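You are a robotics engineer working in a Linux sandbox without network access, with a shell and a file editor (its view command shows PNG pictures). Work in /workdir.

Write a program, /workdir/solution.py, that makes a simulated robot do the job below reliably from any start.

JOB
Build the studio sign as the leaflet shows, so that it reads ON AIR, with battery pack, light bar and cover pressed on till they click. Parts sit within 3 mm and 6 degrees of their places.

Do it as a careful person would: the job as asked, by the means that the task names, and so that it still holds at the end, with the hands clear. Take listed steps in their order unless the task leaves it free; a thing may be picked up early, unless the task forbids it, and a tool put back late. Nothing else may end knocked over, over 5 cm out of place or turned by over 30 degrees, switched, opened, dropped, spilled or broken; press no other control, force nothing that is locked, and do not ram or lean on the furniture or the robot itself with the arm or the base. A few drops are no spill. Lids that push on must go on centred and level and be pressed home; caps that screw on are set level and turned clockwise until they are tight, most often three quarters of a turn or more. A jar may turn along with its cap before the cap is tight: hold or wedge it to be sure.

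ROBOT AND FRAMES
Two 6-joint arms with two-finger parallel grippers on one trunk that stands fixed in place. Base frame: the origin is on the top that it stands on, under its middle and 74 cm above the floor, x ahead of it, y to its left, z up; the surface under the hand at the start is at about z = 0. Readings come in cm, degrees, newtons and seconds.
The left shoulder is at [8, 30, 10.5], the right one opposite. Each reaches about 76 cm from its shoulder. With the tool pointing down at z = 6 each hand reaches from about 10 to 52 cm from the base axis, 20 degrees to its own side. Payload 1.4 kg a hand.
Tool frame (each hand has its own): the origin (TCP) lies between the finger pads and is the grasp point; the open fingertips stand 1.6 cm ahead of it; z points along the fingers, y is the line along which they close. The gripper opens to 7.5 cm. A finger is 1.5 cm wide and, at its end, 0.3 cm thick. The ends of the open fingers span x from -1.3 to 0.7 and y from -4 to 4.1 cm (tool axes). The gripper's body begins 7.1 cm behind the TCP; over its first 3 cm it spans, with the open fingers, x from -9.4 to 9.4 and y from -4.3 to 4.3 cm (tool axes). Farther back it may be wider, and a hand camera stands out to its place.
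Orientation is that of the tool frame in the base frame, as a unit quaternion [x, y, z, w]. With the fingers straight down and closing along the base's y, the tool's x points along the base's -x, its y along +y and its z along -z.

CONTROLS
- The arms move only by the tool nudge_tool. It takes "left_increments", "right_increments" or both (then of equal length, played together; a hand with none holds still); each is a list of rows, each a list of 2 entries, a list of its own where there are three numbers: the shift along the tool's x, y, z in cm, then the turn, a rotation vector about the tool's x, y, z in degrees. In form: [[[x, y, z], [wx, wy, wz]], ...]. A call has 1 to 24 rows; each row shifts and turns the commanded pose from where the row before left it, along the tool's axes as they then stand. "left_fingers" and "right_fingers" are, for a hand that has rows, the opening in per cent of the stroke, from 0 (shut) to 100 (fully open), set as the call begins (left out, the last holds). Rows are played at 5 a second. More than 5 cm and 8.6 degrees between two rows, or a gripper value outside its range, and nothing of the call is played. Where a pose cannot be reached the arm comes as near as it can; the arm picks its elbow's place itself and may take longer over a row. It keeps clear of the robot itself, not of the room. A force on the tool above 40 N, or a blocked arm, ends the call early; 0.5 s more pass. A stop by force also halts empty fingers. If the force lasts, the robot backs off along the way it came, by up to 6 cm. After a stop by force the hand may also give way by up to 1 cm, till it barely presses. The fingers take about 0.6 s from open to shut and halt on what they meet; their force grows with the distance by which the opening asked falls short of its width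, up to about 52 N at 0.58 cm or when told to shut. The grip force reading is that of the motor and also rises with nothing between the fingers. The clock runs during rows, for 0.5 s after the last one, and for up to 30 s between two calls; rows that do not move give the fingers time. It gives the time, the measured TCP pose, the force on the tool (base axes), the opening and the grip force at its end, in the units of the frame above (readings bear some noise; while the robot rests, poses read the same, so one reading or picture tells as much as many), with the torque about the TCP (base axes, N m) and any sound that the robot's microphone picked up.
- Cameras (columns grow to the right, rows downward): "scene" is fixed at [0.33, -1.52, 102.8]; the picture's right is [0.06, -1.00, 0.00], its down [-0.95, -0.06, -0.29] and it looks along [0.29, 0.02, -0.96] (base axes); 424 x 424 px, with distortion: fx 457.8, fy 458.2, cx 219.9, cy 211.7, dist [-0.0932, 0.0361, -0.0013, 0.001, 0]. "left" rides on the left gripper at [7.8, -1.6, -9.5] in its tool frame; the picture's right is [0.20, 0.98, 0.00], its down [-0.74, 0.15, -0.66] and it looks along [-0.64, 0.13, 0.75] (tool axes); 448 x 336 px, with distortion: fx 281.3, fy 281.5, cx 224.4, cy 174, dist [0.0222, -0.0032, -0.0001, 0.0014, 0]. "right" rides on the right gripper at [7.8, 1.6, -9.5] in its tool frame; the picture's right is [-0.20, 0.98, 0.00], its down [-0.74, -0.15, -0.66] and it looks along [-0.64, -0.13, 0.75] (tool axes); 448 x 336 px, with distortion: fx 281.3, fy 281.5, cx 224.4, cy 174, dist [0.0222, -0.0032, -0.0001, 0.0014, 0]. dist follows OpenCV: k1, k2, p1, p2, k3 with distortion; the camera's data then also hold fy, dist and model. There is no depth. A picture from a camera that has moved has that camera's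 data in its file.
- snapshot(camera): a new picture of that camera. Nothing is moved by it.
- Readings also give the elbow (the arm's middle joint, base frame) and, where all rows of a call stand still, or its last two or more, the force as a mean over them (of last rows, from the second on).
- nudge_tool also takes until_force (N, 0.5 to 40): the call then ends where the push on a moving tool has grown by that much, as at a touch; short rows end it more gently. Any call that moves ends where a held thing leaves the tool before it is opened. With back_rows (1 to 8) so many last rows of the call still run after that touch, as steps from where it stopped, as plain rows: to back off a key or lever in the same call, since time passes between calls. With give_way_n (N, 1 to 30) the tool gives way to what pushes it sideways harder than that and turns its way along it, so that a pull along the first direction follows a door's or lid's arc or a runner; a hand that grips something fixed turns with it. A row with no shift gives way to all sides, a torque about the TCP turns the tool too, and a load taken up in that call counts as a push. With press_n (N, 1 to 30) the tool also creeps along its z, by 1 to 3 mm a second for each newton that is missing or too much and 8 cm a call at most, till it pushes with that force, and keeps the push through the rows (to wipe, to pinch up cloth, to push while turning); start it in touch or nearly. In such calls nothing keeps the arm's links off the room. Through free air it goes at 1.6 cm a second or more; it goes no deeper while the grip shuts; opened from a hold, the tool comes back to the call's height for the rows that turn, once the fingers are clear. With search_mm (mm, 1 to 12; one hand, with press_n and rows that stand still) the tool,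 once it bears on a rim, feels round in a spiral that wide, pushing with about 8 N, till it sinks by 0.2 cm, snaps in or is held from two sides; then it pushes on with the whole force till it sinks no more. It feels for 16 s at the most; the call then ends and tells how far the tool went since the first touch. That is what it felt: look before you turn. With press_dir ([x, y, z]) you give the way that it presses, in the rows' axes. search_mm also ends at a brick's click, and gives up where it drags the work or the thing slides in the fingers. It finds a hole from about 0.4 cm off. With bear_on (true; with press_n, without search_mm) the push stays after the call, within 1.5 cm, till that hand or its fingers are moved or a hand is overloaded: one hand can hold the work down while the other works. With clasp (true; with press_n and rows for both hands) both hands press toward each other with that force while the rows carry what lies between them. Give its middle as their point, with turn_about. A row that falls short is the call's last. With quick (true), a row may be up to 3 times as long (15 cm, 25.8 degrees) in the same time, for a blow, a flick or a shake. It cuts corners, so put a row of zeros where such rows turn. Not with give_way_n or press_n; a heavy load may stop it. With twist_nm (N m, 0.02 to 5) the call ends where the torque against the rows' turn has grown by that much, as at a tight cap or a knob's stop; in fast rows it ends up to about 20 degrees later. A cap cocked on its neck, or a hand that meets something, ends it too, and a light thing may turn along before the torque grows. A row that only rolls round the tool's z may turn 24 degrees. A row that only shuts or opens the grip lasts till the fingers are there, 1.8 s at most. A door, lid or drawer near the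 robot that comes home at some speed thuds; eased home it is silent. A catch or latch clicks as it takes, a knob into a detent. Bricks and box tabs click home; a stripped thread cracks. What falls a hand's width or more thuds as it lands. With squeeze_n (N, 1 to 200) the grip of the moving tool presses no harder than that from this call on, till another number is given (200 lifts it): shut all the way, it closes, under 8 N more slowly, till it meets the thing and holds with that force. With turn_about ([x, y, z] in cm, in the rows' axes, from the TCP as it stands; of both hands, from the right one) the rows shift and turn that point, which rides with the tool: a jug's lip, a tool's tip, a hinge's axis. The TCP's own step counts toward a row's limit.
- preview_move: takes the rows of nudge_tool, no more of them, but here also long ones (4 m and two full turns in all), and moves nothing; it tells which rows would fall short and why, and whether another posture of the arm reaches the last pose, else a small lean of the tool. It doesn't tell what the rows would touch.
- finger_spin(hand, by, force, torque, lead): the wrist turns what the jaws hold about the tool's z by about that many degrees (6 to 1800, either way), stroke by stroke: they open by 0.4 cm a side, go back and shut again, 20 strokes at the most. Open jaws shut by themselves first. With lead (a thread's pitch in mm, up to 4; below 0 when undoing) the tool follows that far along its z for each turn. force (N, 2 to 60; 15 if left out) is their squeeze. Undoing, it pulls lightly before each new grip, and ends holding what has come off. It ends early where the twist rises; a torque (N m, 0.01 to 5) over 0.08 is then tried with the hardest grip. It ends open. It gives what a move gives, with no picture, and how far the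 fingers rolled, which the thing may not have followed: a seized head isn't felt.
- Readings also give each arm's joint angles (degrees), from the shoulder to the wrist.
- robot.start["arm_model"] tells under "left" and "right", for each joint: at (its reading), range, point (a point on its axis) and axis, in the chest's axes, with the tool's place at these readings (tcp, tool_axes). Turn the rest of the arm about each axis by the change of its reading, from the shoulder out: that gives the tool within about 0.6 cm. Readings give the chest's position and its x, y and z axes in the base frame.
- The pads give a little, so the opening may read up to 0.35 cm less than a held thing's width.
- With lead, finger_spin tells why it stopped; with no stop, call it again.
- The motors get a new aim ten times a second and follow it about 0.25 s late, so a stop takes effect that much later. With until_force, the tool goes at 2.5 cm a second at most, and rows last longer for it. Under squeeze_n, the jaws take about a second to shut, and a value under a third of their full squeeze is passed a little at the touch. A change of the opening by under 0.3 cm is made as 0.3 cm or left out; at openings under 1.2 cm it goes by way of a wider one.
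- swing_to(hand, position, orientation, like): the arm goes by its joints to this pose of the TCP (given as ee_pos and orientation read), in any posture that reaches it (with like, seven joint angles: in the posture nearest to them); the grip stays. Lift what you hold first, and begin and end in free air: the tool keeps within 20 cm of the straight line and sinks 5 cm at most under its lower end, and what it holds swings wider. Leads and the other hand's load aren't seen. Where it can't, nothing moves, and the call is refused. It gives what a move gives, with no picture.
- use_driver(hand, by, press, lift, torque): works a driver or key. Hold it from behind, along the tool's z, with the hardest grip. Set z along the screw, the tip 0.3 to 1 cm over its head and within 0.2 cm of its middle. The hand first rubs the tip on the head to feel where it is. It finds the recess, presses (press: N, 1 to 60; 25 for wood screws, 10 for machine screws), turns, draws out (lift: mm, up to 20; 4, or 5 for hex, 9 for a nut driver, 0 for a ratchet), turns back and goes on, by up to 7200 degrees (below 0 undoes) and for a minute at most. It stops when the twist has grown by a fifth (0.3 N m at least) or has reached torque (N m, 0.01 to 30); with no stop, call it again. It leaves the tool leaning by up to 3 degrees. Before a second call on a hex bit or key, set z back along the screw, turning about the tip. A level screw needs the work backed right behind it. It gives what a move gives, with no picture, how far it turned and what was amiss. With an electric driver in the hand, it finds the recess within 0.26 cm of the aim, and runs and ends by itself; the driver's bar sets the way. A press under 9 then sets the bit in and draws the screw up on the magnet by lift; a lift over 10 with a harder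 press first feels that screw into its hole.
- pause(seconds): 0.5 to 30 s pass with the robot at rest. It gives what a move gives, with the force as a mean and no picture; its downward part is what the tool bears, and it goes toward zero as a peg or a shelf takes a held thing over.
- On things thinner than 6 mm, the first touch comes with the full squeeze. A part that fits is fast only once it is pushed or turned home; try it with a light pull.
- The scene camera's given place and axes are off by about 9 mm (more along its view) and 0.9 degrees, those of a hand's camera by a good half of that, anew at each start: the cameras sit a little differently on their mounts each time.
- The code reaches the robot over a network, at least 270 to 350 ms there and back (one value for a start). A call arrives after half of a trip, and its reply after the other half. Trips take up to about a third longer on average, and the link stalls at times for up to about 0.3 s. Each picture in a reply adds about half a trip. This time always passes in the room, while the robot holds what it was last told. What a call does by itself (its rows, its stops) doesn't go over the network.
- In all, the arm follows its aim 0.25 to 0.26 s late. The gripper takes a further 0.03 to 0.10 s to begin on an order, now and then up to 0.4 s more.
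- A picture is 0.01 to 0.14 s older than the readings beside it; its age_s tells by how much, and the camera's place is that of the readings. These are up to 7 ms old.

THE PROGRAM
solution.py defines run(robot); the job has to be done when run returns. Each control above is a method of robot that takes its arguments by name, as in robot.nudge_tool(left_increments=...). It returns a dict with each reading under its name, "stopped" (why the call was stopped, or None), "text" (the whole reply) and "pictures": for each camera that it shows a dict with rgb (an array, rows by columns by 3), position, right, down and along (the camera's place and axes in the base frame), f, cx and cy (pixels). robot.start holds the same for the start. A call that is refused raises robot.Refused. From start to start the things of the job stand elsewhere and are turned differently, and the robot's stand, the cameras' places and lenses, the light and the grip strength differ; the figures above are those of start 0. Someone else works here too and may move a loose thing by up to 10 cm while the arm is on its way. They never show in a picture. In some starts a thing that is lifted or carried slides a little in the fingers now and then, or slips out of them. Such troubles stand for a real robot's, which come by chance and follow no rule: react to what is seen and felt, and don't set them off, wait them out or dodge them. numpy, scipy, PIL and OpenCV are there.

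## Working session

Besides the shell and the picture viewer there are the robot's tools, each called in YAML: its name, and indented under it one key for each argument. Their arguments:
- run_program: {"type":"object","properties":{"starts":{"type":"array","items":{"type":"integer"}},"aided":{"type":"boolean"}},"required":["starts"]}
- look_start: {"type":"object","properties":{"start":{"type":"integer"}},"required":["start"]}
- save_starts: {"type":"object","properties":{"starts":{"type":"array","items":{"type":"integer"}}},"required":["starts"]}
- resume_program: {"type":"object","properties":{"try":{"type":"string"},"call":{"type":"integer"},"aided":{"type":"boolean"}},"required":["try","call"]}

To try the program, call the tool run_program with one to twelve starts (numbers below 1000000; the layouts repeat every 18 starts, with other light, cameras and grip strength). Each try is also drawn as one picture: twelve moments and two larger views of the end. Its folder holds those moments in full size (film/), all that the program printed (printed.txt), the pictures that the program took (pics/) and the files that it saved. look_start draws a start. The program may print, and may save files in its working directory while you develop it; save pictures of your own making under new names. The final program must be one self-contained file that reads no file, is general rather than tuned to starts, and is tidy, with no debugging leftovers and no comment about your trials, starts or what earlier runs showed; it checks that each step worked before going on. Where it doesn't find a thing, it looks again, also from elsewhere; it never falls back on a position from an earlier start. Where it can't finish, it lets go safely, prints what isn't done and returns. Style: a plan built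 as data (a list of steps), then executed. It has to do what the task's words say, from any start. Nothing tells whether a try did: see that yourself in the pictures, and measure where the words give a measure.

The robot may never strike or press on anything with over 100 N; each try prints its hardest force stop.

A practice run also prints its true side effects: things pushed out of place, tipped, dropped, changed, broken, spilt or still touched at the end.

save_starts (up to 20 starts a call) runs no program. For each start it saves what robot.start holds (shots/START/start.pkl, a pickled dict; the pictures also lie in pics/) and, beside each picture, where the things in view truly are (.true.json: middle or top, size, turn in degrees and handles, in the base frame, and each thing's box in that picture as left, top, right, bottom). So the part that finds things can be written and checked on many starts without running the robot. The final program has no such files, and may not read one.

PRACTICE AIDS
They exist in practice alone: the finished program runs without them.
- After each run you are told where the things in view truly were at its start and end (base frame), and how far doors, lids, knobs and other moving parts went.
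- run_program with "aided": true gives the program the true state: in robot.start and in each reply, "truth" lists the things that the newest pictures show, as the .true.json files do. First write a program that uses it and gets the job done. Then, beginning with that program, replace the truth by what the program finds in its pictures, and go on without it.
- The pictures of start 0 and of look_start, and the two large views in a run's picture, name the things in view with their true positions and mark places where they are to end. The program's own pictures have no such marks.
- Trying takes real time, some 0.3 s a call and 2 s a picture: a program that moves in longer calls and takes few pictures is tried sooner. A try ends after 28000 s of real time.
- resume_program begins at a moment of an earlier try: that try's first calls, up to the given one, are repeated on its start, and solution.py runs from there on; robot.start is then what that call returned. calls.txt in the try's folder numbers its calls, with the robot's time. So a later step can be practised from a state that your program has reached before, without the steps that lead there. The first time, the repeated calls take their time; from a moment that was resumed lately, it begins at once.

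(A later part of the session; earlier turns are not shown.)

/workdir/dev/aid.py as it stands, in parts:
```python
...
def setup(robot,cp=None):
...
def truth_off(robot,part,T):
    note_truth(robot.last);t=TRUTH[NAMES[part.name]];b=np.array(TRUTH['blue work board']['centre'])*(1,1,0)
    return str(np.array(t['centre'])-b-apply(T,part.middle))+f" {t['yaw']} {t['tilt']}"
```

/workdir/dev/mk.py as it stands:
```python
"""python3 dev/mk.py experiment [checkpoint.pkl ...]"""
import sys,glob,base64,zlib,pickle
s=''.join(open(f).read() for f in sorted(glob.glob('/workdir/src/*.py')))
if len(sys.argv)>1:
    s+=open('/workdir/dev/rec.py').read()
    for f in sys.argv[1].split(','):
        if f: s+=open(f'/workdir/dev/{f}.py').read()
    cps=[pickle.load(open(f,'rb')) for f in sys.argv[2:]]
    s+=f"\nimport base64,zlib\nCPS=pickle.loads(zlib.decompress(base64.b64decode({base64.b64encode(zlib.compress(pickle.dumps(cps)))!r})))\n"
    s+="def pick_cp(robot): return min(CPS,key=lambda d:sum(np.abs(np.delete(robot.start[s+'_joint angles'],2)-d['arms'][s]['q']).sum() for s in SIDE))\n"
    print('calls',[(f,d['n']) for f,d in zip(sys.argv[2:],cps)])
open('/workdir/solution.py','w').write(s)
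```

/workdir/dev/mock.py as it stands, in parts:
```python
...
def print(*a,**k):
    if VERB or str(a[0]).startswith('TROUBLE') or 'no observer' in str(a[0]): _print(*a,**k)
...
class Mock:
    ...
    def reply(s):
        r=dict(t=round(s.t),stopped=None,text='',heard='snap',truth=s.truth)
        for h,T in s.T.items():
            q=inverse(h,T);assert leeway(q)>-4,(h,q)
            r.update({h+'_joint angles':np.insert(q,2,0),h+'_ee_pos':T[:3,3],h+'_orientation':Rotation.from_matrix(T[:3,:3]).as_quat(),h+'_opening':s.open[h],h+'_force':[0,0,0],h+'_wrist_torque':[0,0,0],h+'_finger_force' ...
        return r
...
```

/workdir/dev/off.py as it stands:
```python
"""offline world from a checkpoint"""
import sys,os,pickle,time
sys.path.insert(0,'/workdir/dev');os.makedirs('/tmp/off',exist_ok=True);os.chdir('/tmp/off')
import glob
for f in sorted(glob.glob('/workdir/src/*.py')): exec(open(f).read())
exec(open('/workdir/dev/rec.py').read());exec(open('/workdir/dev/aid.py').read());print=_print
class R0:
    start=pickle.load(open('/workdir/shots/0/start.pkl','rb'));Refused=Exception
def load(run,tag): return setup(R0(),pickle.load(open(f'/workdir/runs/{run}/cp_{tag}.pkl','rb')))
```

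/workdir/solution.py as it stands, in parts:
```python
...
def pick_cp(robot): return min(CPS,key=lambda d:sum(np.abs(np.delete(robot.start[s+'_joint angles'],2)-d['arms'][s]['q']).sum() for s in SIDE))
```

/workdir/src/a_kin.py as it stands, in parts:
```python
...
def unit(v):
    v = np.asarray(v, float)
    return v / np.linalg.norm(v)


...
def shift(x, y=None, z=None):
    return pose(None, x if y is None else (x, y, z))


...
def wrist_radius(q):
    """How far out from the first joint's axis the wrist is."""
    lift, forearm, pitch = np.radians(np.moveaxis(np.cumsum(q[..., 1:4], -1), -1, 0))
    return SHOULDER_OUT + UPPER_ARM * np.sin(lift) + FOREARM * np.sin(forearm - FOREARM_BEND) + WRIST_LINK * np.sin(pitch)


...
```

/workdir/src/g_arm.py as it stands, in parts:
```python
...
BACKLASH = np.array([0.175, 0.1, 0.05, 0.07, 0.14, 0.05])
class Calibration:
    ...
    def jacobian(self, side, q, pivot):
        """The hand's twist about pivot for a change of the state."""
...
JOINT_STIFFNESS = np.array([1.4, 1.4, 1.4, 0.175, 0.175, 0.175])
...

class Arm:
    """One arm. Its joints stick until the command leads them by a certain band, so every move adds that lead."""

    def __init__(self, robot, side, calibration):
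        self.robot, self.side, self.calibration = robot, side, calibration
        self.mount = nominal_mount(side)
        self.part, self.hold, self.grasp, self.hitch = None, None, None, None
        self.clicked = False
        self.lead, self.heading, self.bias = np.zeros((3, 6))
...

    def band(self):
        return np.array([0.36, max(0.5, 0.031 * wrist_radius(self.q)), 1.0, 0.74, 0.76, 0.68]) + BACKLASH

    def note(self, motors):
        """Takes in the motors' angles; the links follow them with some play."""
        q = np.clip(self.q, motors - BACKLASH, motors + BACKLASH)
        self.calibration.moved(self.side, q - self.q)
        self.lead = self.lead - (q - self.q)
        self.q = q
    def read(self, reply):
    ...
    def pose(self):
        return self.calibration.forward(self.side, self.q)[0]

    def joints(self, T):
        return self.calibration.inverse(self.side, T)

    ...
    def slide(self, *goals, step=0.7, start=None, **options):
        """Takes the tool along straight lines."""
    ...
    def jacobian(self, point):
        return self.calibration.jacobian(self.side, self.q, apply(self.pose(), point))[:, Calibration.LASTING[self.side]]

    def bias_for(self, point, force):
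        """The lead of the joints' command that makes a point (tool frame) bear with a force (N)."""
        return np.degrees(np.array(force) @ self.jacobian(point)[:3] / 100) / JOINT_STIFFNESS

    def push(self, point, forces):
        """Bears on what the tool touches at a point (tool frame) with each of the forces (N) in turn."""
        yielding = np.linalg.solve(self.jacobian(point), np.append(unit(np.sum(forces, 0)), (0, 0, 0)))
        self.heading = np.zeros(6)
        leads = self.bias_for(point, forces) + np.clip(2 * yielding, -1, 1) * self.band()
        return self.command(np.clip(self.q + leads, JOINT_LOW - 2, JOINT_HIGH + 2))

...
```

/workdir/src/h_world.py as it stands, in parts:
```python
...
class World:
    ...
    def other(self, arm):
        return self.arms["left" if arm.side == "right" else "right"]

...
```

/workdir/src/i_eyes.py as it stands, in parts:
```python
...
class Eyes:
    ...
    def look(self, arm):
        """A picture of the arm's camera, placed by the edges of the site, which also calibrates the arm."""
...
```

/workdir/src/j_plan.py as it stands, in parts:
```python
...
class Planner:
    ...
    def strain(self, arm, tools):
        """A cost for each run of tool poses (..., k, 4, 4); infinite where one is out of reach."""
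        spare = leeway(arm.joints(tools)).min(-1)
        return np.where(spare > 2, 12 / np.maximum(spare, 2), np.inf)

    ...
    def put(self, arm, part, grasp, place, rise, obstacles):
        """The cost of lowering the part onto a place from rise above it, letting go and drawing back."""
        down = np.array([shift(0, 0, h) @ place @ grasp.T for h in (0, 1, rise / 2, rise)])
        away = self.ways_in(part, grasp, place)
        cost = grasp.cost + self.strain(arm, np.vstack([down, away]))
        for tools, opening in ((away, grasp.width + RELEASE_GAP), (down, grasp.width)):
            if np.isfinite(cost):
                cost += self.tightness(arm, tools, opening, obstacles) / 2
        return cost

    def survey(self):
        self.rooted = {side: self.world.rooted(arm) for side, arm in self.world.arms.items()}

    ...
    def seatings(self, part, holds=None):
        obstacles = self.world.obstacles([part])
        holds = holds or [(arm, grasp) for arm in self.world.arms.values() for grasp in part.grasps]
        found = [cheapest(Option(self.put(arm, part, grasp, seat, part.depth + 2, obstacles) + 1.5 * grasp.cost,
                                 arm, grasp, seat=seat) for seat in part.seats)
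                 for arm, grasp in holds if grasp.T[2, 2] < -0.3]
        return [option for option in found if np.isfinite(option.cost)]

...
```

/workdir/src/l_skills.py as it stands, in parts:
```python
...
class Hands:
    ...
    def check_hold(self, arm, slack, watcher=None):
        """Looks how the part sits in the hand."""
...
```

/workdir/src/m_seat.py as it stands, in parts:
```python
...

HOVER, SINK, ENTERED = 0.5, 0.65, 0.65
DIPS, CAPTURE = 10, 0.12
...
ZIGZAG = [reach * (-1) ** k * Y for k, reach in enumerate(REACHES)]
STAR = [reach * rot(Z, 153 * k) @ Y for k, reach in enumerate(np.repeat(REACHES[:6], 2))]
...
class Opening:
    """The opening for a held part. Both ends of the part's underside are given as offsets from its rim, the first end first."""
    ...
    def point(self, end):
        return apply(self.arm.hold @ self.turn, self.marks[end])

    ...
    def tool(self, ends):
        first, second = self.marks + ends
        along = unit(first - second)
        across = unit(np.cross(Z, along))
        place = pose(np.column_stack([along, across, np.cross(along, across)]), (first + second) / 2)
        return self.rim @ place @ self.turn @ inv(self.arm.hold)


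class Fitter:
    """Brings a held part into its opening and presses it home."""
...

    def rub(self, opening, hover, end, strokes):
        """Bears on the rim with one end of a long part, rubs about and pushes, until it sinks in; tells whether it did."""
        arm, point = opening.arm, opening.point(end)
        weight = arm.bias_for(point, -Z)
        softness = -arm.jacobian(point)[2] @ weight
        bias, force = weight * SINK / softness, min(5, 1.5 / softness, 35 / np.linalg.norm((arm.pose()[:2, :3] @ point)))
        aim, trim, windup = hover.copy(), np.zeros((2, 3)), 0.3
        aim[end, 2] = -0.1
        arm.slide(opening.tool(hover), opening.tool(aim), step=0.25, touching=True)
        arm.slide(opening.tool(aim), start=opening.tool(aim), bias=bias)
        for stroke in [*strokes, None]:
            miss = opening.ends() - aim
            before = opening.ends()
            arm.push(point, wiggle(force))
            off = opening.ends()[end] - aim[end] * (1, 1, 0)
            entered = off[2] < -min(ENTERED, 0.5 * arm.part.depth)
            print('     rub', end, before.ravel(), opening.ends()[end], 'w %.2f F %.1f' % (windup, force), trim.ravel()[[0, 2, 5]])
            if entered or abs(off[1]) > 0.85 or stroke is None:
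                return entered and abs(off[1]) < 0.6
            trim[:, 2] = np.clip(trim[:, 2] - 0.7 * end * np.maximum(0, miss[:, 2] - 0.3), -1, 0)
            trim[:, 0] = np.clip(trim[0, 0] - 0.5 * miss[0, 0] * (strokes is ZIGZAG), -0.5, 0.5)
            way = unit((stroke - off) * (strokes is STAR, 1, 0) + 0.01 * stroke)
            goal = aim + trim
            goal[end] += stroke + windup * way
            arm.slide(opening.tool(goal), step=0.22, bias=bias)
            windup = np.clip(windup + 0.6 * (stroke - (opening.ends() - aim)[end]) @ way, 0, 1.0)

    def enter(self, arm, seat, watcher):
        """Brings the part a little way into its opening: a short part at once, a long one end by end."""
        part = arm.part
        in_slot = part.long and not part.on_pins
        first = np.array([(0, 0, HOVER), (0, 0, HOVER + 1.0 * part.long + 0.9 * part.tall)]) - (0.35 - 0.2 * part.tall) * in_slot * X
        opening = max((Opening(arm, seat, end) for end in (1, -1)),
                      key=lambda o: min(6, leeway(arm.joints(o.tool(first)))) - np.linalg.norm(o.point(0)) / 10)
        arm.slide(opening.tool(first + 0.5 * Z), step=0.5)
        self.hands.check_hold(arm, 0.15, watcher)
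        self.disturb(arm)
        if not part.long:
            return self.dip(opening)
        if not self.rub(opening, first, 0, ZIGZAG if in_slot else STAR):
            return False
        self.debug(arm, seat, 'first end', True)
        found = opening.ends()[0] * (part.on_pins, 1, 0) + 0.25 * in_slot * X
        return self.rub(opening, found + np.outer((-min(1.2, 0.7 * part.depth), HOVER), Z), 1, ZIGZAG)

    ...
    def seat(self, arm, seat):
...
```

resume_program:
  try: "020_start6"
  call: 168
  aided: true

```text
start 6: the program ran to its end; ended at 678 s after 150 calls; force stops 0; side effects: sign panel is still touched; picture: runs/024_start6/film.png
truly, at the start (base frame, cm): o-shaped letter middle [32.4, -6.3, 3.5], turned 153.0 degrees; n-shaped letter middle [41.0, 4.5, 3.5], turned -99.0 degrees; a-shaped letter middle [48.2, 3.0, 3.5], turned 33.0 degrees; i-shaped letter middle [35.5, 7.0, 3.5], turned -90.0 degrees; r-shaped letter middle [12.3, 5.6, 2.9], turned 94.0 degrees; red panel middle [35.5, -42.3, 4.9], turned 0.0 degrees; light bar middle [45.1, -16.9, 1.3], turned 110.0 degrees; battery pack middle [42.7, -36.9, 2.0], turned 78.0 degrees; sign cover middle [35.5, -53.5, 1.9], turned 0.0 degrees; headphone amp middle [48.0, 31.5, 3.7], turned -90.0 degrees; blue lead middle [33.4, 29.5, 0.3]; blue work board middle [35.5, -24.0, 1.3], turned -90.0 degrees; sign plinth middle [29.1, -24.0, 6.1], turned -90.0 degrees; field recorder middle [48.0, 18.5, 3.1], turned -90.0 degrees; purple lead middle [25.5, 29.5, 0.3]; blue plug middle [35.6, 44.5, 0.7], turned 0.0 degrees
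truly, at the end (base frame, cm): o-shaped letter middle [32.4, -6.3, 3.5], turned 153.0 degrees; n-shaped letter middle [41.0, 4.5, 3.5], turned -99.0 degrees; a-shaped letter middle [48.2, 3.0, 3.5], turned 33.0 degrees; i-shaped letter middle [35.5, 7.0, 3.5], turned -90.0 degrees; r-shaped letter middle [12.3, 5.6, 2.9], turned 94.0 degrees; red panel middle [27.3, -24.1, 15.1], turned 91.0 degrees; light bar middle [28.8, -24.0, 3.3], turned -90.0 degrees; battery pack middle [32.1, -24.0, 3.6], turned -89.0 degrees; sign cover middle [35.5, -53.5, 1.9], turned 0.0 degrees; sign plinth middle [29.2, -24.0, 6.1], turned -90.0 degrees; blue work board middle [35.5, -24.0, 1.3], turned -90.0 degrees; studio sign leaflet middle [61.6, -28.5, 13.3], turned -90.0 degrees; purple t-shirt middle [36.3, -71.2, 4.4], its own corners (two of the hem, then the upper outer ends) [[35.5, -61.8, 0.3], [38.1, -72.2, 0.2], [23.4, -63.1, 1.2], [42.2, -64.3, 0.1]], the middle of its top edge [33.1, -82.2, 0.5], 12% lying open
```

```bash
cd /workdir; grep -v "hold" runs/024_start6/log.txt | cut -c1-110 | head -70
```

```text
   imposed [-0. -0.  0.]
     rub 0 [ 0.08 -0.03 -0.32  0.18 -0.26  1.82] [ 0.08 -0.02 -0.32] w 0.30 F 3.5 [0. 0. 0.]
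     rub 0 [-0.16  0.19 -0.33 -0.05 -0.34  1.82] [-0.11  0.21 -0.41] w 0.34 F 3.5 [-0.11  0.    0.  ]
     rub 0 [-0.19 -0.06 -0.38 -0.08  0.2   1.83] [-0.04  0.07 -0.52] w 0.48 F 3.5 [-0.11  0.    0.  ]
     rub 0 [-0.32  0.22 -0.41 -0.19 -0.37  1.92] [-0.31  0.22 -0.53] w 0.56 F 3.5 [-0.09  0.    0.  ]
     rub 0 [-0.26 -0.11 -0.36 -0.14  0.48  1.88] [-0.23 -0.09 -0.37] w 0.73 F 3.5 [-0.  0.  0.]
     rub 0 [-0.29  0.22 -0.45 -0.14 -0.54  1.99] [-0.24  0.22 -0.53] w 0.87 F 3.5 [0.05 0.   0.  ]
     rub 0 [-0.25 -0.17 -0.26 -0.11  0.78  2.1 ] [-0.07 -0.06 -0.59] w 1.00 F 3.5 [0.12 0.   0.  ]
     rub 0 [-0.24  0.25 -0.43 -0.08 -0.75  2.1 ] [-0.21  0.23 -0.53] w 1.00 F 3.5 [0.17 0.   0.  ]
     rub 0 [-0.08 -0.2  -0.3   0.07  1.01  1.98] [-0.05 -0.15 -0.3 ] w 1.00 F 3.5 [0.21 0.   0.  ]
   TRIAL 0 False 50s [-0.18  0.6   9.15] 87.0 6 height 10.59
   imposed [-0.07 -0.06 -0.62]
     rub 0 [ 0.16  0.15 -0.11  0.26 -0.16  2.  ] [ 0.15  0.15 -0.11] w 0.30 F 3.4 [0. 0. 0.]
     rub 0 [ 0.06  0.26 -0.04  0.18 -0.35  2.24] [ 0.1   0.28 -0.1 ] w 0.29 F 3.4 [-0.15  0.    0.  ]
     rub 0 [-0.45 -0.43  0.1  -0.32 -0.1   2.49] [-0.19 -0.23  0.01] w 0.22 F 3.4 [-0.26  0.    0.  ]
     rub 0 [-0.38  0.08 -0.16 -0.25 -0.32  2.23] [-0.34  0.1  -0.23] w 0.38 F 3.4 [-0.11  0.    0.  ]
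     rub 0 [-0.34 -0.31 -0.01 -0.19 -0.02  2.55] [-0.11 -0.15 -0.38] w 0.43 F 3.4 [0.01 0.   0.  ]
     rub 0 [-0.41  0.11 -0.32 -0.25 -0.45  2.29] [-0.38  0.1  -0.39] w 0.64 F 3.4 [0.1 0.  0. ]
     rub 0 [-0.34 -0.31 -0.01 -0.18  0.27  2.56] [-0.31 -0.24 -0.02] w 0.75 F 3.4 [0.23 0.   0.  ]
     rub 0 [-0.5   0.12 -0.33 -0.31 -0.64  2.5 ] [-0.49  0.09 -0.39] w 1.00 F 3.4 [0.32 0.   0.  ]
     rub 0 [-0.23 -0.35 -0.04 -0.05  0.75  2.61] [-0.18 -0.26 -0.12] w 1.00 F 3.4 [0.5 0.  0. ]
   TRIAL 1 False 48s [0.02 0.6  9.35] 88.0 6 height 11.12
   imposed [-0.11  0.13 -0.58]
     rub 0 [ 0.19  0.16 -0.16  0.28 -0.05  1.91] [ 0.19  0.16 -0.14] w 0.30 F 3.4 [0. 0. 0.]
     rub 0 [ 0.14  0.28 -0.11  0.24 -0.17  1.95] [ 0.15  0.29 -0.13] w 0.28 F 3.4 [-0.17  0.    0.  ]
     rub 0 [-0.19 -0.21 -0.16 -0.09  0.13  1.94] [-0.15 -0.19 -0.17] w 0.33 F 3.4 [-0.31  0.    0.  ]
     rub 0 [-0.23  0.1  -0.37 -0.12 -0.26  1.85] [-0.22  0.09 -0.49] w 0.48 F 3.4 [-0.29  0.    0.  ]
     rub 0 [-0.28 -0.23 -0.2  -0.17  0.27  2.01] [-0.26 -0.21 -0.16] w 0.59 F 3.4 [-0.25  0.    0.  ]
     rub 0 [-0.49  0.14 -0.39 -0.35 -0.37  2.01] [-0.46  0.05 -0.48] w 0.77 F 3.4 [-0.18  0.    0.  ]
     rub 0 [-0.35 -0.27 -0.19 -0.21  0.61  2.13] [-0.31 -0.25 -0.2 ] w 0.91 F 3.4 [-0.01  0.    0.  ]
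     rub 0 [-0.6   0.15 -0.41 -0.44 -0.56  2.22] [-0.58  0.09 -0.45] w 1.00 F 3.4 [0.09 0.   0.  ]
     rub 0 [-0.34 -0.29 -0.23 -0.17  1.01  2.24] [-0.34 -0.25 -0.22] w 1.00 F 3.4 [0.31 0.   0.  ]
   TRIAL 2 False 49s [-0.08  0.2   9.25] 87.0 6 height 10.88
   imposed [-0.08 -0.04 -0.29]
     rub 0 [-0.29  0.05 -0.44 -0.17 -0.02  1.83] [-0.38  0.02 -0.61] w 0.30 F 3.3 [0. 0. 0.]
     rub 0 [-0.44  0.1  -0.53 -0.31 -0.22  1.92] [-0.46  0.1  -0.66] w 0.39 F 3.3 [0.07 0.   0.  ]
   first end [0.12 0.   9.15] 91.0 6 height 10.41
     rub 1 [-0.24  0.03 -0.19 -0.17 -0.08  1.57] [-0.16 -0.07  1.57] w 0.30 F 0.8 [0. 0. 0.]
     rub 1 [ 0.06  0.02 -0.88  0.1   0.26  0.32] [0.12 0.27 0.48] w 0.35 F 0.8 [ 0.25 -0.5  -0.96]
     rub 1 [ 0.09  0.09 -0.94  0.12 -0.3   0.24] [ 0.15 -0.35  0.58] w 0.29 F 0.8 [ 0.34 -0.51 -1.  ]
     rub 1 [ 0.13 -0.09 -0.65  0.17  0.01  0.66] [0.18 0.02 0.68] w 0.56 F 0.8 [ 0.42 -0.51 -1.  ]
     rub 1 [ 0.07  0.05 -1.    0.14 -0.65  0.56] [ 0.12 -0.66  0.62] w 0.35 F 0.8 [ 0.48 -0.68 -1.  ]
     rub 1 [ 0.08 -0.08 -0.86  0.13  0.04  0.58] [0.11 0.03 0.68] w 0.65 F 0.8 [ 0.5  -0.68 -1.  ]
     rub 1 [ 0.07  0.05 -0.94  0.14 -0.71  0.64] [ 0.13 -0.72  0.72] w 0.46 F 0.8 [ 0.5  -0.71 -1.  ]
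     rub 1 [ 0.08 -0.11 -0.75  0.14  0.19  0.77] [0.12 0.18 0.81] w 0.74 F 0.8 [ 0.5  -0.71 -1.  ]
     rub 1 [-0.    0.06 -1.09  0.07 -0.87  0.54] [ 0.08 -0.87  0.6 ] w 0.52 F 0.8 [ 0.5  -0.82 -1.  ]
   TRIAL 3 False 63s [0.42 0.4  8.25] 92.0 4 height 9.23
   imposed [ 0.  0. -0.]
     rub 0 [ 0.14 -0.25  0.02  0.25 -0.45  2.3 ] [ 0.14 -0.25  0.03] w 0.30 F 3.3 [0. 0. 0.]
     rub 0 [ 0.08 -0.09  0.05  0.22 -0.56  2.49] [ 0.07 -0.09 -0.06] w 0.50 F 3.3 [-0.14  0.    0.  ]
     rub 0 [-0.35 -0.89  0.42 -0.19 -0.2   2.98] [-0.3  -0.86  0.41] w 0.15 F 3.3 [-0.26  0.    0.  ]
   TRIAL 4 False 19s [ 0.72  0.3  10.15] 88.0 6 height 11.55
   imposed [-0.  0. -0.]
     rub 0 [-0.3  -0.2  -0.12 -0.15 -0.53  2.41] [-0.39 -0.18 -0.3 ] w 0.30 F 3.0 [0. 0. 0.]
     rub 0 [-0.42  0.03 -0.2  -0.26 -0.64  2.39] [-0.4   0.04 -0.29] w 0.43 F 3.0 [0.07 0.   0.  ]
     rub 0 [-0.3  -0.28 -0.09 -0.16 -0.21  2.44] [-0.19 -0.09 -0.32] w 0.44 F 3.0 [0.21 0.   0.  ]
     rub 0 [-0.34  0.07 -0.42 -0.18 -0.64  2.18] [-0.32  0.07 -0.53] w 0.61 F 3.0 [0.28 0.   0.  ]
     rub 0 [-0.21 -0.26 -0.35 -0.07  0.12  2.17] [-0.01  0.01 -0.74] w 0.69 F 3.0 [0.38 0.   0.  ]
   first end [0.02 0.4  8.95] 89.0 6 height 10.20
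     rub 1 [-0.3   0.03 -0.41 -0.24 -0.04  1.25] [-0.24 -0.04  1.25] w 0.30 F 0.8 [0. 0. 0.]
     rub 1 [-0.22 -0.04 -0.72 -0.18  0.21  0.63] [-0.19  0.2   0.65] w 0.33 F 0.8 [ 0.28 -0.34 -0.74]
     rub 1 [-0.09  0.08 -1.19 -0.05 -0.25  0.13] [-0.08 -0.27  0.17] w 0.36 F 0.8 [ 0.5  -0.47 -1.  ]
     rub 1 [-0.09 -0.12 -1.04 -0.05  0.24  0.19] [-0.07  0.23  0.2 ] w 0.43 F 0.8 [ 0.5  -0.47 -1.  ]
     rub 1 [ 0.09  0.04 -1.16  0.11 -0.22 -0.06] [ 0.08 -0.22 -0.04] w 0.53 F 0.8 [ 0.5  -0.47 -1.  ]
     rub 1 [-0.11 -0.16 -0.97 -0.08  0.25  0.16] [-0.08  0.25  0.16] w 0.66 F 0.8 [ 0.5  -0.47 -1.  ]
     rub 1 [-0.07  0.04 -1.29 -0.04 -0.34 -0.1 ] [-0.07 -0.3  -0.08] w 0.75 F 0.8 [ 0.5  -0.47 -1.  ]
     rub 1 [-0.27 -0.04 -1.06 -0.22  0.76  0.2 ] [-0.25  0.74  0.23] w 0.63 F 0.8 [ 0.5  -0.47 -1.  ]
     rub 1 [-0.33  0.02 -1.2  -0.29 -0.41  0.12] [-0.32 -0.39  0.13] w 0.74 F 0.8 [ 0.5  -0.47 -1.  ]
   TRIAL 5 False 76s [ 0.02 -0.1   7.95] 91.0 3 height 8.75
```

```bash
cd /workdir; cat > dev/e11.py <<'E'
def run(robot):
    robot,w,e,pl,h,more=setup(robot,pick_cp(robot));f=Fitter(w,e,h)
    arm=w.arms[more['side']];seat=more['seat'];watcher=w.other(arm);part=arm.part
    hover = np.array([(0, 0, HOVER), (0, 0, HOVER + 1.9)]) - 0.2 * X
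    o=Opening(arm,seat,1);P=o.point(0)
    def show(t): print(t,o.ends().ravel(),arm.reply[arm.side+'_force'],'lead',arm.lead,'q',arm.q-q0)
    q0=arm.q
    arm.slide(o.tool(hover+2.5*Z),o.tool(hover+1.5*Z),step=.4);q0=arm.q;show('high')
    for F in (1.5,3.4): arm.push(P,[-Z*F]*3);show(f'free {F}')
    arm.slide(o.tool(hover+1*Z),o.tool(hover+.5*Z),step=.4);h.check_hold(arm,.15,watcher)
    for y in (0.05,.2,-.1):
        ends=hover+y*Y
        arm.slide(o.tool(ends+.6*Z),o.tool(ends),step=.3);q0=arm.q;show('hover')
        arm.slide(o.tool(ends-1.0*Z),step=.3,touching=True);show('dip')
        for F in (2,3.5,5,7,10):
            arm.push(P,[-Z*F]*3);show(f'push {F}')
            if o.ends()[0,2]<-1.2: break
        e.look(watcher);print(truth_off(robot,part,arm.pose()@arm.hold))
        arm.slide(o.tool(ends+.8*Z),step=.3);h.check_hold(arm,.15,watcher)
E
python3 dev/mk.py aid,e11 runs/020_start6/cp_panel.pkl
```

```text
calls [('runs/020_start6/cp_panel.pkl', 168)]
```

resume_program:
  try: "020_start6"
  call: 168
  aided: true

```text
start 6: the program ran to its end; ended at 416 s after 38 calls; force stops 0; side effects: sign panel is still touched; picture: runs/025_start6/film.png
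truly, at the start (base frame, cm): o-shaped letter middle [32.4, -6.3, 3.5], turned 153.0 degrees; n-shaped letter middle [41.0, 4.5, 3.5], turned -99.0 degrees; a-shaped letter middle [48.2, 3.0, 3.5], turned 33.0 degrees; i-shaped letter middle [35.5, 7.0, 3.5], turned -90.0 degrees; r-shaped letter middle [12.3, 5.6, 2.9], turned 94.0 degrees; red panel middle [35.5, -42.3, 4.9], turned 0.0 degrees; light bar middle [45.1, -16.9, 1.3], turned 110.0 degrees; battery pack middle [42.7, -36.9, 2.0], turned 78.0 degrees; sign cover middle [35.5, -53.5, 1.9], turned 0.0 degrees; headphone amp middle [48.0, 31.5, 3.7], turned -90.0 degrees; blue lead middle [33.4, 29.5, 0.3]; blue work board middle [35.5, -24.0, 1.3], turned -90.0 degrees; sign plinth middle [29.1, -24.0, 6.1], turned -90.0 degrees; field recorder middle [48.0, 18.5, 3.1], turned -90.0 degrees; purple lead middle [25.5, 29.5, 0.3]; blue plug middle [35.6, 44.5, 0.7], turned 0.0 degrees
truly, at the end (base frame, cm): o-shaped letter middle [32.4, -6.3, 3.5], turned 153.0 degrees; n-shaped letter middle [41.0, 4.5, 3.5], turned -99.0 degrees; a-shaped letter middle [48.2, 3.0, 3.5], turned 33.0 degrees; i-shaped letter middle [35.5, 7.0, 3.5], turned -90.0 degrees; r-shaped letter middle [12.3, 5.6, 2.9], turned 94.0 degrees; red panel middle [27.3, -23.4, 16.2], turned 90.0 degrees; light bar middle [28.8, -24.0, 3.3], turned -90.0 degrees; battery pack middle [32.1, -24.0, 3.6], turned -89.0 degrees; sign cover middle [35.5, -53.5, 1.9], turned 0.0 degrees; sign plinth middle [29.2, -24.0, 6.1], turned -90.0 degrees; blue work board middle [35.5, -24.0, 1.3], turned -90.0 degrees; studio sign leaflet middle [61.6, -28.5, 13.3], turned -90.0 degrees; purple t-shirt middle [36.3, -71.2, 4.4], its own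 corners (two of the hem, then the upper outer ends) [[35.5, -61.8, 0.3], [38.1, -72.2, 0.2], [23.4, -63.1, 1.2], [42.2, -64.3, 0.1]], the middle of its top edge [33.1, -82.2, 0.5], 12% lying open
```

```bash
cd /workdir; cut -c1-170 runs/025_start6/log.txt | head -70
```

```text
high [ 0.34 -0.49  1.42  0.38 -0.95  2.62] [5.9, -10.8, 4.0] lead [-0.53 -1.51  1.05 -0.81 -0.9  -0.73] q [0. 0. 0. 0. 0. 0.]
free 1.5 [ 0.35 -0.47  1.33  0.38 -0.91  2.51] [5.1, -9.7, 4.9] lead [ 0.   -1.01  1.19 -0.09  0.14 -0.  ] q [ 0.   -0.01  0.19 -0.1  -0.06  0.  ]
free 3.4 [ 0.34 -0.47  1.18  0.37 -0.91  2.39] [2.7, -3.3, 1.0] lead [ 0.   -0.08  0.88  1.27  0.2  -0.02] q [ 0.   -0.33  1.11 -0.77 -0.06  0.  ]
  hold 0.88 0.79 fit 0.76 [-0.02 -0.04  0.02  0.31  0.25 -0.25] truth [-0.   -0.01 -0.07] 91.0 4
hover [-0.03 -0.34  0.63  0.04 -0.58  2.35] [7.5, -9.9, 4.6] lead [ 0.53 -1.49  1.05 -0.81 -0.9  -0.73] q [0. 0. 0. 0. 0. 0.]
dip [-0.45 -0.37 -0.01 -0.33 -0.51  2.33] [8.2, -7.6, 5.0] lead [ 0.7  -0.69  0.42  0.38 -1.31 -0.7 ] q [ 0.16 -2.09  5.37 -4.94 -0.07  0.  ]
push 2 [-0.47 -0.38 -0.14 -0.34 -0.51  2.27] [5.7, -5.4, 4.0] lead [ 0.   -0.49  0.62  0.97  0.12  0.03] q [ 0.16 -2.42  6.28 -5.7  -0.07  0.  ]
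push 3.5 [-0.6  -0.38 -0.46 -0.46 -0.46  2.05] [5.2, -6.4, 3.9] lead [ 0.   -0.16  0.8   2.12  0.41  0.05] q [ 0.16 -2.59  7.37 -6.83 -0.26  0.  ]
push 5 [-0.61 -0.15 -1.02 -0.48 -0.1   1.44] [4.3, -5.9, 3.6] lead [-0.03  0.18  1.06  2.6   0.86  0.07] q [ 0.18 -2.59  8.56 -7.64 -0.79  0.  ]
push 7 [-0.24  0.14 -2.08 -0.15  0.38 -0.05] [4.3, -3.3, 3.0] lead [-0.13  0.83  0.72  3.44  0.68  0.47] q [ 0.32 -2.59 10.58 -8.33 -0.97 -0.42]
[0.08 0.02 0.01] 89.0 5
  hold 0.89 0.78 fit 0.68 [ 0.02  0.02  0.02 -0.14 -0.38 -0.05] truth [ 0.04 -0.03 -0.08] 90.0 3
hover [0.28 0.32 0.36 0.33 0.12 1.87] [8.7, -9.1, 2.8] lead [ 0.53 -1.49  1.05 -0.81 -0.9   0.73] q [0. 0. 0. 0. 0. 0.]
dip [ 0.07  0.28 -0.04  0.14  0.16  1.73] [8.9, -8.2, 5.0] lead [ 0.64 -1.48  2.17 -2.3  -0.99 -0.88] q [ 0.09 -0.96  2.69 -2.44  0.   -0.11]
push 2 [ 0.09  0.29 -0.08  0.16  0.18  1.7 ] [7.8, -10.2, 4.5] lead [-0.   -0.69  1.18  0.28  0.14 -0.01] q [ 0.09 -1.11  3.02 -2.64  0.   -0.11]
push 3.5 [ 0.12  0.31 -0.13  0.19  0.2   1.62] [5.7, -5.9, 2.6] lead [ 0.   -0.34  1.76  0.76  0.24  0.  ] q [ 0.09 -1.11  3.12 -2.64  0.   -0.13]
push 5 [ 0.13  0.31 -0.14  0.2   0.2   1.6 ] [5.6, -4.2, 2.5] lead [-0.    0.14  2.17  1.41  0.34 -0.02] q [ 0.09 -1.11  3.14 -2.64  0.   -0.13]
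push 7 [ 0.13  0.31 -0.14  0.2   0.2   1.6 ] [4.7, -3.4, 4.1] lead [ 0.    0.79  2.66  2.3   0.48 -0.03] q [ 0.09 -1.11  3.14 -2.64  0.   -0.13]
push 10 [ 0.15  0.3  -0.17  0.22  0.21  1.55] [1.3, 2.3, 1.9] lead [0.   1.76 3.29 3.63 0.68 0.03] q [ 0.09 -1.11  3.2  -2.64  0.   -0.21]
[ 0.16 -0.01  0.05] 91.0 4
  hold 0.91 0.79 fit 0.67 [ 0.04 -0.01 -0.07 -0.05  0.39 -0.29] truth [ 0.08  0.03 -0.08] 91.0 2
hover [0.23 0.33 0.21 0.27 0.32 1.65] [6.9, -9.7, 2.6] lead [-0.53 -1.49  1.05 -0.81 -0.9  -0.73] q [0. 0. 0. 0. 0. 0.]
dip [-0.51  0.04 -0.27 -0.4   0.15  1.91] [6.4, -9.5, 1.7] lead [-0.64 -1.17  0.79 -0.25 -0.54 -0.84] q [-0.1  -1.12  3.57 -4.33 -0.5   0.  ]
push 2 [-0.58  0.04 -0.38 -0.46  0.13  1.92] [6.9, -7.2, 1.3] lead [ 0.   -0.44  0.54  1.08  0.16 -0.09] q [-0.1  -1.51  4.55 -5.25 -0.51  0.1 ]
push 3.5 [-0.57  0.04 -0.39 -0.45  0.14  1.9 ] [5.8, -5.8, 1.4] lead [ 0.   -0.33  1.86  0.92  0.26  0.01] q [-0.1  -1.51  4.58 -5.25 -0.51  0.1 ]
push 5 [-0.57  0.04 -0.39 -0.45  0.14  1.9 ] [1.4, 1.6, -2.4] lead [-0.    0.16  2.24  1.66  0.38  0.01] q [-0.1  -1.51  4.58 -5.25 -0.51  0.1 ]
push 7 [-0.57  0.04 -0.39 -0.45  0.14  1.9 ] [1.6, 1.2, -2.4] lead [-0.    0.83  2.71  2.64  0.53  0.02] q [-0.1  -1.51  4.58 -5.25 -0.52  0.1 ]
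push 10 [-0.53  0.07 -0.46 -0.41  0.16  1.79] [2.6, -1.5, 2.4] lead [-0.    1.82  3.3   4.13  0.76  0.01] q [-0.1  -1.51  4.7  -5.25 -0.52  0.11]
[ 0.23  0.05 -0.02] 90.0 5
  hold 0.88 0.78 fit 0.66 [ 0.03 -0.02  0.01  0.22  0.49  0.04] truth [ 0.06  0.04 -0.09] 90.0 3
```

```bash
cd /workdir; cat > /tmp/t.py <<'E'
exec(open('/workdir/dev/off.py').read())
for run in ('020_start6','019_start1','018_start3'):
    robot,w,e,pl,h,more=load(run,'panel');pl.survey();part=w.parts['red panel'];print(run)
    for s in sorted(pl.seatings(part),key=lambda s:s.cost)[:24:2]:
        T=shift(0,0,part.depth)@s.seat@s.grasp.T;q=s.arm.joints(T);dq=(s.arm.joints(shift(0,0,-.1)@T)-q)/.1
        band=np.array([0.36, max(0.5, 0.031 * wrist_radius(q)), 1.0, 0.74, 0.76, 0.68])
        print(s.arm.side,'%.1f'%s.cost,(s.seat@s.grasp.T)[:3,2],(s.seat@s.grasp.T)[1,3].round(1),q.round(0),dq,'drag %.1f'%(np.abs(dq)@(band*JOINT_STIFFNESS)*1.745))
E
python3 /tmp/t.py
```

```text
020_start6
left 5.4 [ 0.   -0.71 -0.71] 4.2 [ 63.  35.  52.  49.  71. -21.] [ 0.   -0.92  3.85 -2.93  0.    0.  ] drag 13.3
left 6.4 [ 0.   -0.87 -0.5 ] 4.5 [ 61.  21.  83.  17.  65. -17.] [ 0.    0.06  2.19 -2.25  0.    0.  ] drag 6.1
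left 7.4 [ 0.   -0.71 -0.71] 7.2 [ 61.  27.  64.  45.  70. -22.] [ 0.   -0.54  3.13 -2.58  0.    0.  ] drag 10.0
left 10.2 [ 0.   -0.87 -0.5 ] 7.5 [ 59.  16.  91.  16.  63. -18.] [ 0.    0.13  2.11 -2.24  0.    0.  ] drag 6.1
019_start1
right 1.9 [-0.    0.5  -0.87] -0.9 [ 47.  -2.  93.  61.  69. -41.] [ 0.   -0.45  2.74 -2.3   0.    0.  ] drag 8.2
left 1.9 [-0.   -0.5  -0.87] 0.9 [ 54.  13.  77.  62.  73. -33.] [ 0.   -0.53  2.97 -2.45  0.    0.  ] drag 9.3
right 2.0 [-0.    0.26 -0.97] -0.6 [ 53.  10.  79.  75.  80. -38.] [ 0.   -0.61  3.06 -2.45  0.    0.  ] drag 9.6
left 4.0 [ 0.   -0.5  -0.87] 3.9 [ 51.   8.  83.  62.  72. -36.] [ 0.   -0.47  2.86 -2.38  0.    0.  ] drag 8.7
right 4.0 [ 0.    0.5  -0.87] -3.9 [ 42.  -6.  97.  63.  67. -46.] [ 0.   -0.46  2.73 -2.27  0.    0.  ] drag 8.1
right 4.2 [-0.    0.5  -0.87] 2.1 [ 51.   3.  89.  59.  71. -37.] [ 0.   -0.45  2.78 -2.33  0.    0.  ] drag 8.4
left 4.3 [ 0.   -0.5  -0.87] -2.1 [ 57.  19.  70.  63.  74. -31.] [ 0.   -0.63  3.18 -2.55  0.    0.  ] drag 10.2
right 4.5 [ 0.    0.26 -0.97] -3.6 [ 49.   5.  84.  75.  79. -42.] [ 0.   -0.57  2.95 -2.38  0.    0.  ] drag 9.1
right 4.7 [-0.    0.26 -0.97] 2.4 [ 56.  15.  72.  75.  81. -35.] [ 0.   -0.7   3.25 -2.55  0.    0.  ] drag 10.4
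left 4.7 [ 0.   -0.71 -0.71] 4.2 [ 46.  -3. 100.  45.  61. -36.] [ 0.   -0.21  2.48 -2.27  0.    0.  ] drag 7.1
right 4.9 [ 0.    0.71 -0.71] -4.2 [ 34. -15. 109.  51.  53. -48.] [ 0.   -0.33  2.54 -2.2   0.    0.  ] drag 7.3
right 6.4 [-0.    0.5  -0.87] 5.1 [ 54.   8.  84.  59.  72. -34.] [ 0.   -0.47  2.85 -2.38  0.    0.  ] drag 8.7
018_start3
left 1.9 [-0.   -0.5  -0.87] 0.9 [ 54.  13.  77.  63.  73. -33.] [ 0.   -0.56  3.03 -2.48  0.    0.  ] drag 9.5
right 2.7 [-0.    0.26 -0.97] -0.6 [ 51.  11.  77.  77.  81. -40.] [ 0.   -0.62  3.09 -2.46  0.    0.  ] drag 9.6
left 4.1 [ 0.   -0.5  -0.87] 3.9 [ 51.   8.  83.  63.  71. -36.] [ 0.   -0.49  2.89 -2.4   0.    0.  ] drag 8.9
right 4.1 [ 0.    0.5  -0.87] 2.1 [ 49.   4.  88.  62.  71. -39.] [ 0.   -0.45  2.8  -2.34  0.    0.  ] drag 8.4
left 4.3 [-0.   -0.5  -0.87] -2.1 [ 56.  19.  69.  64.  74. -30.] [ 0.   -0.68  3.27 -2.6   0.    0.  ] drag 10.6
right 4.4 [ 0.    0.5  -0.87] -3.9 [ 41.  -4.  95.  66.  68. -47.] [ 0.   -0.46  2.74 -2.28  0.    0.  ] drag 8.2
left 4.8 [ 0.   -0.71 -0.71] 4.2 [ 45.  -3. 100.  45.  60. -35.] [ 0.   -0.21  2.48 -2.27  0.    0.  ] drag 7.1
right 5.2 [ 0.    0.26 -0.97] -3.6 [ 48.   6.  83.  77.  80. -43.] [ 0.   -0.57  2.97 -2.4   0.    0.  ] drag 9.1
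right 5.7 [-0.    0.26 -0.97] 2.4 [ 55.  16.  71.  78.  82. -37.] [ 0.   -0.71  3.28 -2.57  0.    0.  ] drag 10.5
right 6.5 [-0.    0.5  -0.87] 5.1 [ 53.   9.  83.  62.  72. -36.] [ 0.   -0.48  2.87 -2.39  0.    0.  ] drag 8.8
left 6.6 [ 0.   -0.5  -0.87] 6.9 [ 47.   3.  88.  64.  70. -39.] [ 0.   -0.46  2.81 -2.35  0.    0.  ] drag 8.5
left 6.7 [-0.   -0.5  -0.87] -5.1 [ 59.  26.  60.  67.  75. -28.] [ 0.   -0.91  3.74 -2.83  0.    0.  ] drag 12.6
```

```bash
cd /workdir; python3 - <<'E'
p='src/m_seat.py';s=open(p).read()
a=s.index('    def rub(');b=s.index('    def enter(')
s=s[:a]+'''    def rub(self, opening, hover, end, strokes):
        """Bears on the rim with one end of a long part, and rubs about until it sinks in; tells whether it did."""
        arm, point = opening.arm, opening.point(end)
        weight = arm.bias_for(point, -Z)
        softness = -arm.jacobian(point)[2] @ weight
        force, most = SINK / softness, min(6, 2.0 / softness, 40 / np.linalg.norm(arm.pose()[:2, :3] @ point))
        aim, trim, windup = hover.copy(), np.zeros((2, 3)), 0.3
        aim[end, 2] = -0.1
        arm.slide(opening.tool(hover), opening.tool(aim), step=0.25, touching=True)
        arm.slide(opening.tool(aim), start=opening.tool(aim), bias=weight * min(force, most))
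        for stroke in [*strokes, None]:
            ends = opening.ends()
            miss = ends - aim
            entered = ends[end, 2] < -min(ENTERED, 0.55 * arm.part.depth)
            print('     rub', end, ends.ravel(), 'w %.2f F %.1f' % (windup, force), trim.ravel()[[0, 2, 5]])
            if entered or abs(miss[end, 1]) > 0.85 or stroke is None:
                return entered and abs(miss[end, 1]) < 0.6
            trim[:, 2] = np.clip(trim[:, 2] - 0.7 * end * np.maximum(0, miss[:, 2] - 0.3), -1, 0)
            trim[:, 0] = np.clip(trim[0, 0] - 0.5 * miss[0, 0] * (strokes is ZIGZAG), -0.5, 0.3)
            way = unit((stroke - miss[end]) * (strokes is STAR, 1, 0) + 0.01 * stroke)
            goal, force = aim + trim, min(most, 1.25 * force)
            goal[end] += stroke + windup * way + min(0, ends[end, 2]) * Z
            arm.slide(opening.tool(goal), step=0.2, bias=weight * force)
            windup = np.clip(windup + 0.6 * (stroke - (opening.ends() - aim)[end]) @ way, 0, 1.0)

'''+s[b:]
s=s.replace("0.5, 0.65, 0.65","0.5, 0.75, 0.6")
open(p,'w').write(s)
p='src/g_arm.py';s=open(p).read()
s=s.replace('''    def band(self):
        return np.array([0.36, max(0.5, 0.031 * wrist_radius(self.q)), 1.0, 0.74, 0.76, 0.68]) + BACKLASH
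''','''    def band(self):
        return friction_band(self.q) + BACKLASH

    def drag(self, T):
        """The joints' friction (N) against lowering the tool from a pose."""
        above, below = self.joints(np.array([T, shift(0, 0, -0.1) @ T]))
        return 1000 * np.radians(np.abs(above - below)) @ (friction_band(above) * JOINT_STIFFNESS)
''')
s=s.replace('''class Arm:''','''def friction_band(q):
    return np.array([0.36, max(0.5, 0.031 * wrist_radius(q)), 1.0, 0.74, 0.76, 0.68])


class Arm:''')
open(p,'w').write(s)
p='src/j_plan.py';s=open(p).read()
s=s.replace('''        cost = grasp.cost + self.strain(arm, np.vstack([down, away]))
''','''        cost = grasp.cost + self.strain(arm, np.vstack([down, away]))
        if np.isfinite(cost):
            cost += max(0, arm.drag(down[-1]) - 8) / 2
''')
open(p,'w').write(s)
E
sed -i 's/\[:24:2\]/[:8:2]/' /tmp/t.py; python3 /tmp/t.py; ls runs/020*/cp_bar.pkl; python3 dev/mk.py aid,e12 runs/020_start6/cp_bar.pkl runs/018_start3/cp_cover.pkl runs/018_start3/cp_panel.pkl runs/019_start1/cp_panel.pkl
```

```text
020_start6
left 6.4 [ 0.   -0.87 -0.5 ] 4.5 [ 61.  21.  83.  17.  65. -17.] [ 0.    0.06  2.19 -2.25  0.    0.  ] drag 6.1
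left 9.8 [ 0.   -0.71 -0.71] 7.2 [ 61.  27.  64.  45.  70. -22.] [ 0.   -0.54  3.13 -2.58  0.    0.  ] drag 10.0
left 10.2 [ 0.   -0.87 -0.5 ] 7.5 [ 59.  16.  91.  16.  63. -18.] [ 0.    0.13  2.11 -2.24  0.    0.  ] drag 6.1
left 10.9 [ 0.   -0.71 -0.71] 4.2 [ 63.  35.  52.  49.  71. -21.] [ 0.   -0.92  3.85 -2.93  0.    0.  ] drag 13.3
019_start1
right 2.5 [-0.    0.5  -0.87] -0.9 [ 47.  -2.  93.  61.  69. -41.] [ 0.   -0.45  2.74 -2.3   0.    0.  ] drag 8.2
left 3.4 [-0.   -0.5  -0.87] 0.9 [ 54.  13.  77.  62.  73. -33.] [ 0.   -0.53  2.97 -2.45  0.    0.  ] drag 9.3
right 3.6 [-0.    0.26 -0.97] -0.6 [ 53.  10.  79.  75.  80. -38.] [ 0.   -0.61  3.06 -2.45  0.    0.  ] drag 9.6
right 4.6 [-0.    0.5  -0.87] -3.9 [ 42.  -6.  97.  63.  67. -46.] [ 0.   -0.46  2.73 -2.27  0.    0.  ] drag 8.1
018_start3
left 3.6 [-0.   -0.5  -0.87] 0.9 [ 54.  13.  77.  63.  73. -33.] [ 0.   -0.56  3.03 -2.48  0.    0.  ] drag 9.5
right 4.4 [-0.    0.26 -0.97] -0.6 [ 51.  11.  77.  77.  81. -40.] [ 0.   -0.62  3.09 -2.46  0.    0.  ] drag 9.6
left 4.8 [ 0.   -0.71 -0.71] 4.2 [ 45.  -3. 100.  45.  60. -35.] [ 0.   -0.21  2.48 -2.27  0.    0.  ] drag 7.1
right 4.9 [-0.    0.5  -0.87] 2.1 [ 49.   4.  88.  62.  71. -39.] [ 0.   -0.45  2.8  -2.34  0.    0.  ] drag 8.4
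runs/020_start12/cp_bar.pkl
runs/020_start14/cp_bar.pkl
runs/020_start4/cp_bar.pkl
runs/020_start6/cp_bar.pkl
calls [('runs/020_start6/cp_bar.pkl', 88), ('runs/018_start3/cp_cover.pkl', 178), ('runs/018_start3/cp_panel.pkl', 147), ('runs/019_start1/cp_panel.pkl', 194)]
```

resume_program:
  try: "019_start1"
  call: 194
  aided: true

```text
start 1: the program ran to its end; ended at 591 s after 115 calls; force stops 0; side effects: sign panel is still touched; picture: runs/026_start1/film.png
truly, at the start (base frame, cm): o-shaped letter middle [19.6, 11.8, 2.9], turned 88.0 degrees; n-shaped letter middle [53.6, 29.2, 0.6], turned 114.0 degrees; a-shaped letter middle [49.7, 20.8, 3.5], turned 132.0 degrees; i-shaped letter middle [43.8, 28.1, 3.5], turned 130.0 degrees; r-shaped letter middle [26.6, 35.2, 0.6], turned 146.0 degrees; red panel middle [35.5, -22.3, 4.9], turned 0.0 degrees; light bar middle [39.5, 0.0, 1.7], turned -90.0 degrees; battery pack middle [45.1, 2.6, 2.0], turned 155.0 degrees; sign cover middle [35.5, -33.5, 1.9], turned 0.0 degrees; field recorder middle [48.0, 38.5, 3.1], turned -90.0 degrees; blue lead middle [33.4, 49.5, 0.3]; purple t-shirt middle [36.3, -51.2, 4.4], its own corners (two of the hem, then the upper outer ends) [[35.5, -41.8, 0.3], [38.1, -52.2, 0.2], [23.4, -43.1, 1.2], [42.2, -44.3, 0.1]], the middle of its top edge [33.1, -62.2, 0.5], 12% lying open; headphone amp middle [48.0, 51.5, 3.7], turned -90.0 degrees; purple lead middle [25.5, 49.5, 0.3]; blue work board middle [35.5, -4.0, 1.3], turned -90.0 degrees; sign plinth middle [29.1, -4.0, 6.1], turned -90.0 degrees
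truly, at the end (base frame, cm): o-shaped letter middle [19.6, 11.8, 2.9], turned 88.0 degrees; n-shaped letter middle [53.6, 29.2, 0.6], turned 114.0 degrees; a-shaped letter middle [49.7, 20.8, 3.5], turned 132.0 degrees; i-shaped letter middle [43.8, 28.1, 3.5], turned 130.0 degrees; r-shaped letter middle [26.6, 35.2, 0.6], turned 146.0 degrees; red panel middle [27.1, -4.2, 16.1], turned 91.0 degrees; light bar middle [28.8, -4.0, 3.3], turned -90.0 degrees; battery pack middle [32.2, -4.0, 3.6], turned 91.0 degrees; sign cover middle [35.5, -33.5, 1.9], turned 0.0 degrees; sign plinth middle [29.2, -4.0, 6.1], turned -90.0 degrees; blue work board middle [35.5, -4.0, 1.3], turned -90.0 degrees; studio sign leaflet middle [61.1, -4.2, 13.3], turned -90.0 degrees
```

resume_program:
  try: "018_start3"
  call: 178
  aided: true

```text
start 3: the program ran to its end; ended at 474 s after 91 calls; force stops 0; side effects: none; picture: runs/027_start3/film.png
truly, at the start (base frame, cm): o-shaped letter middle [17.4, 15.5, 2.9], turned 151.0 degrees; n-shaped letter middle [49.3, 29.2, 3.5], turned 85.0 degrees; a-shaped letter middle [40.1, 22.1, 3.5], turned 131.0 degrees; i-shaped letter middle [33.9, 35.2, 0.6], turned -154.0 degrees; r-shaped letter middle [17.3, 25.1, 0.6], turned 77.0 degrees; red panel middle [35.5, -22.3, 4.9], turned 0.0 degrees; light bar middle [46.5, 8.1, 1.3], turned -83.0 degrees; battery pack middle [43.7, -6.6, 2.0], turned -116.0 degrees; sign cover middle [35.5, -33.5, 1.9], turned 0.0 degrees; field recorder middle [48.0, 38.5, 3.1], turned -90.0 degrees; purple t-shirt middle [36.3, -51.2, 4.4], its own corners (two of the hem, then the upper outer ends) [[35.5, -41.8, 0.3], [38.1, -52.2, 0.2], [23.4, -43.1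, 1.2], [42.2, -44.3, 0.1]], the middle of its top edge [33.1, -62.2, 0.5], 12% lying open; blue lead middle [33.4, 49.5, 0.3]; headphone amp middle [48.0, 51.5, 3.7], turned -90.0 degrees; purple lead middle [25.5, 49.5, 0.3]; blue work board middle [35.5, -4.0, 1.3], turned -90.0 degrees; sign plinth middle [29.1, -4.0, 6.1], turned -90.0 degrees
truly, at the end (base frame, cm): o-shaped letter middle [17.4, 15.5, 2.9], turned 151.0 degrees; n-shaped letter middle [49.3, 29.2, 3.5], turned 85.0 degrees; a-shaped letter middle [40.1, 22.1, 3.5], turned 131.0 degrees; i-shaped letter middle [33.9, 35.2, 0.6], turned -154.0 degrees; r-shaped letter middle [17.3, 25.1, 0.6], turned 77.0 degrees; light bar middle [28.8, -4.2, 3.8], turned 90.0 degrees; battery pack middle [32.1, -4.0, 3.6], turned -90.0 degrees; sign cover middle [27.2, -4.0, 11.3], turned 90.0 degrees; sign plinth middle [29.2, -4.0, 6.1], turned -90.0 degrees; blue work board middle [35.5, -4.0, 1.3], turned -90.0 degrees; purple lead middle [25.5, 49.5, 0.3]; purple plug middle [23.4, 63.4, 0.6], turned 0.0 degrees; purple plug middle [27.6, 63.4, 0.6], turned 0.0 degrees; blue lead middle [33.4, 49.5, 0.3]; blue plug middle [31.4, 64.5, 0.7], turned 0.0 degrees; blue plug middle [35.6, 64.5, 0.7], turned 0.0 degrees
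```

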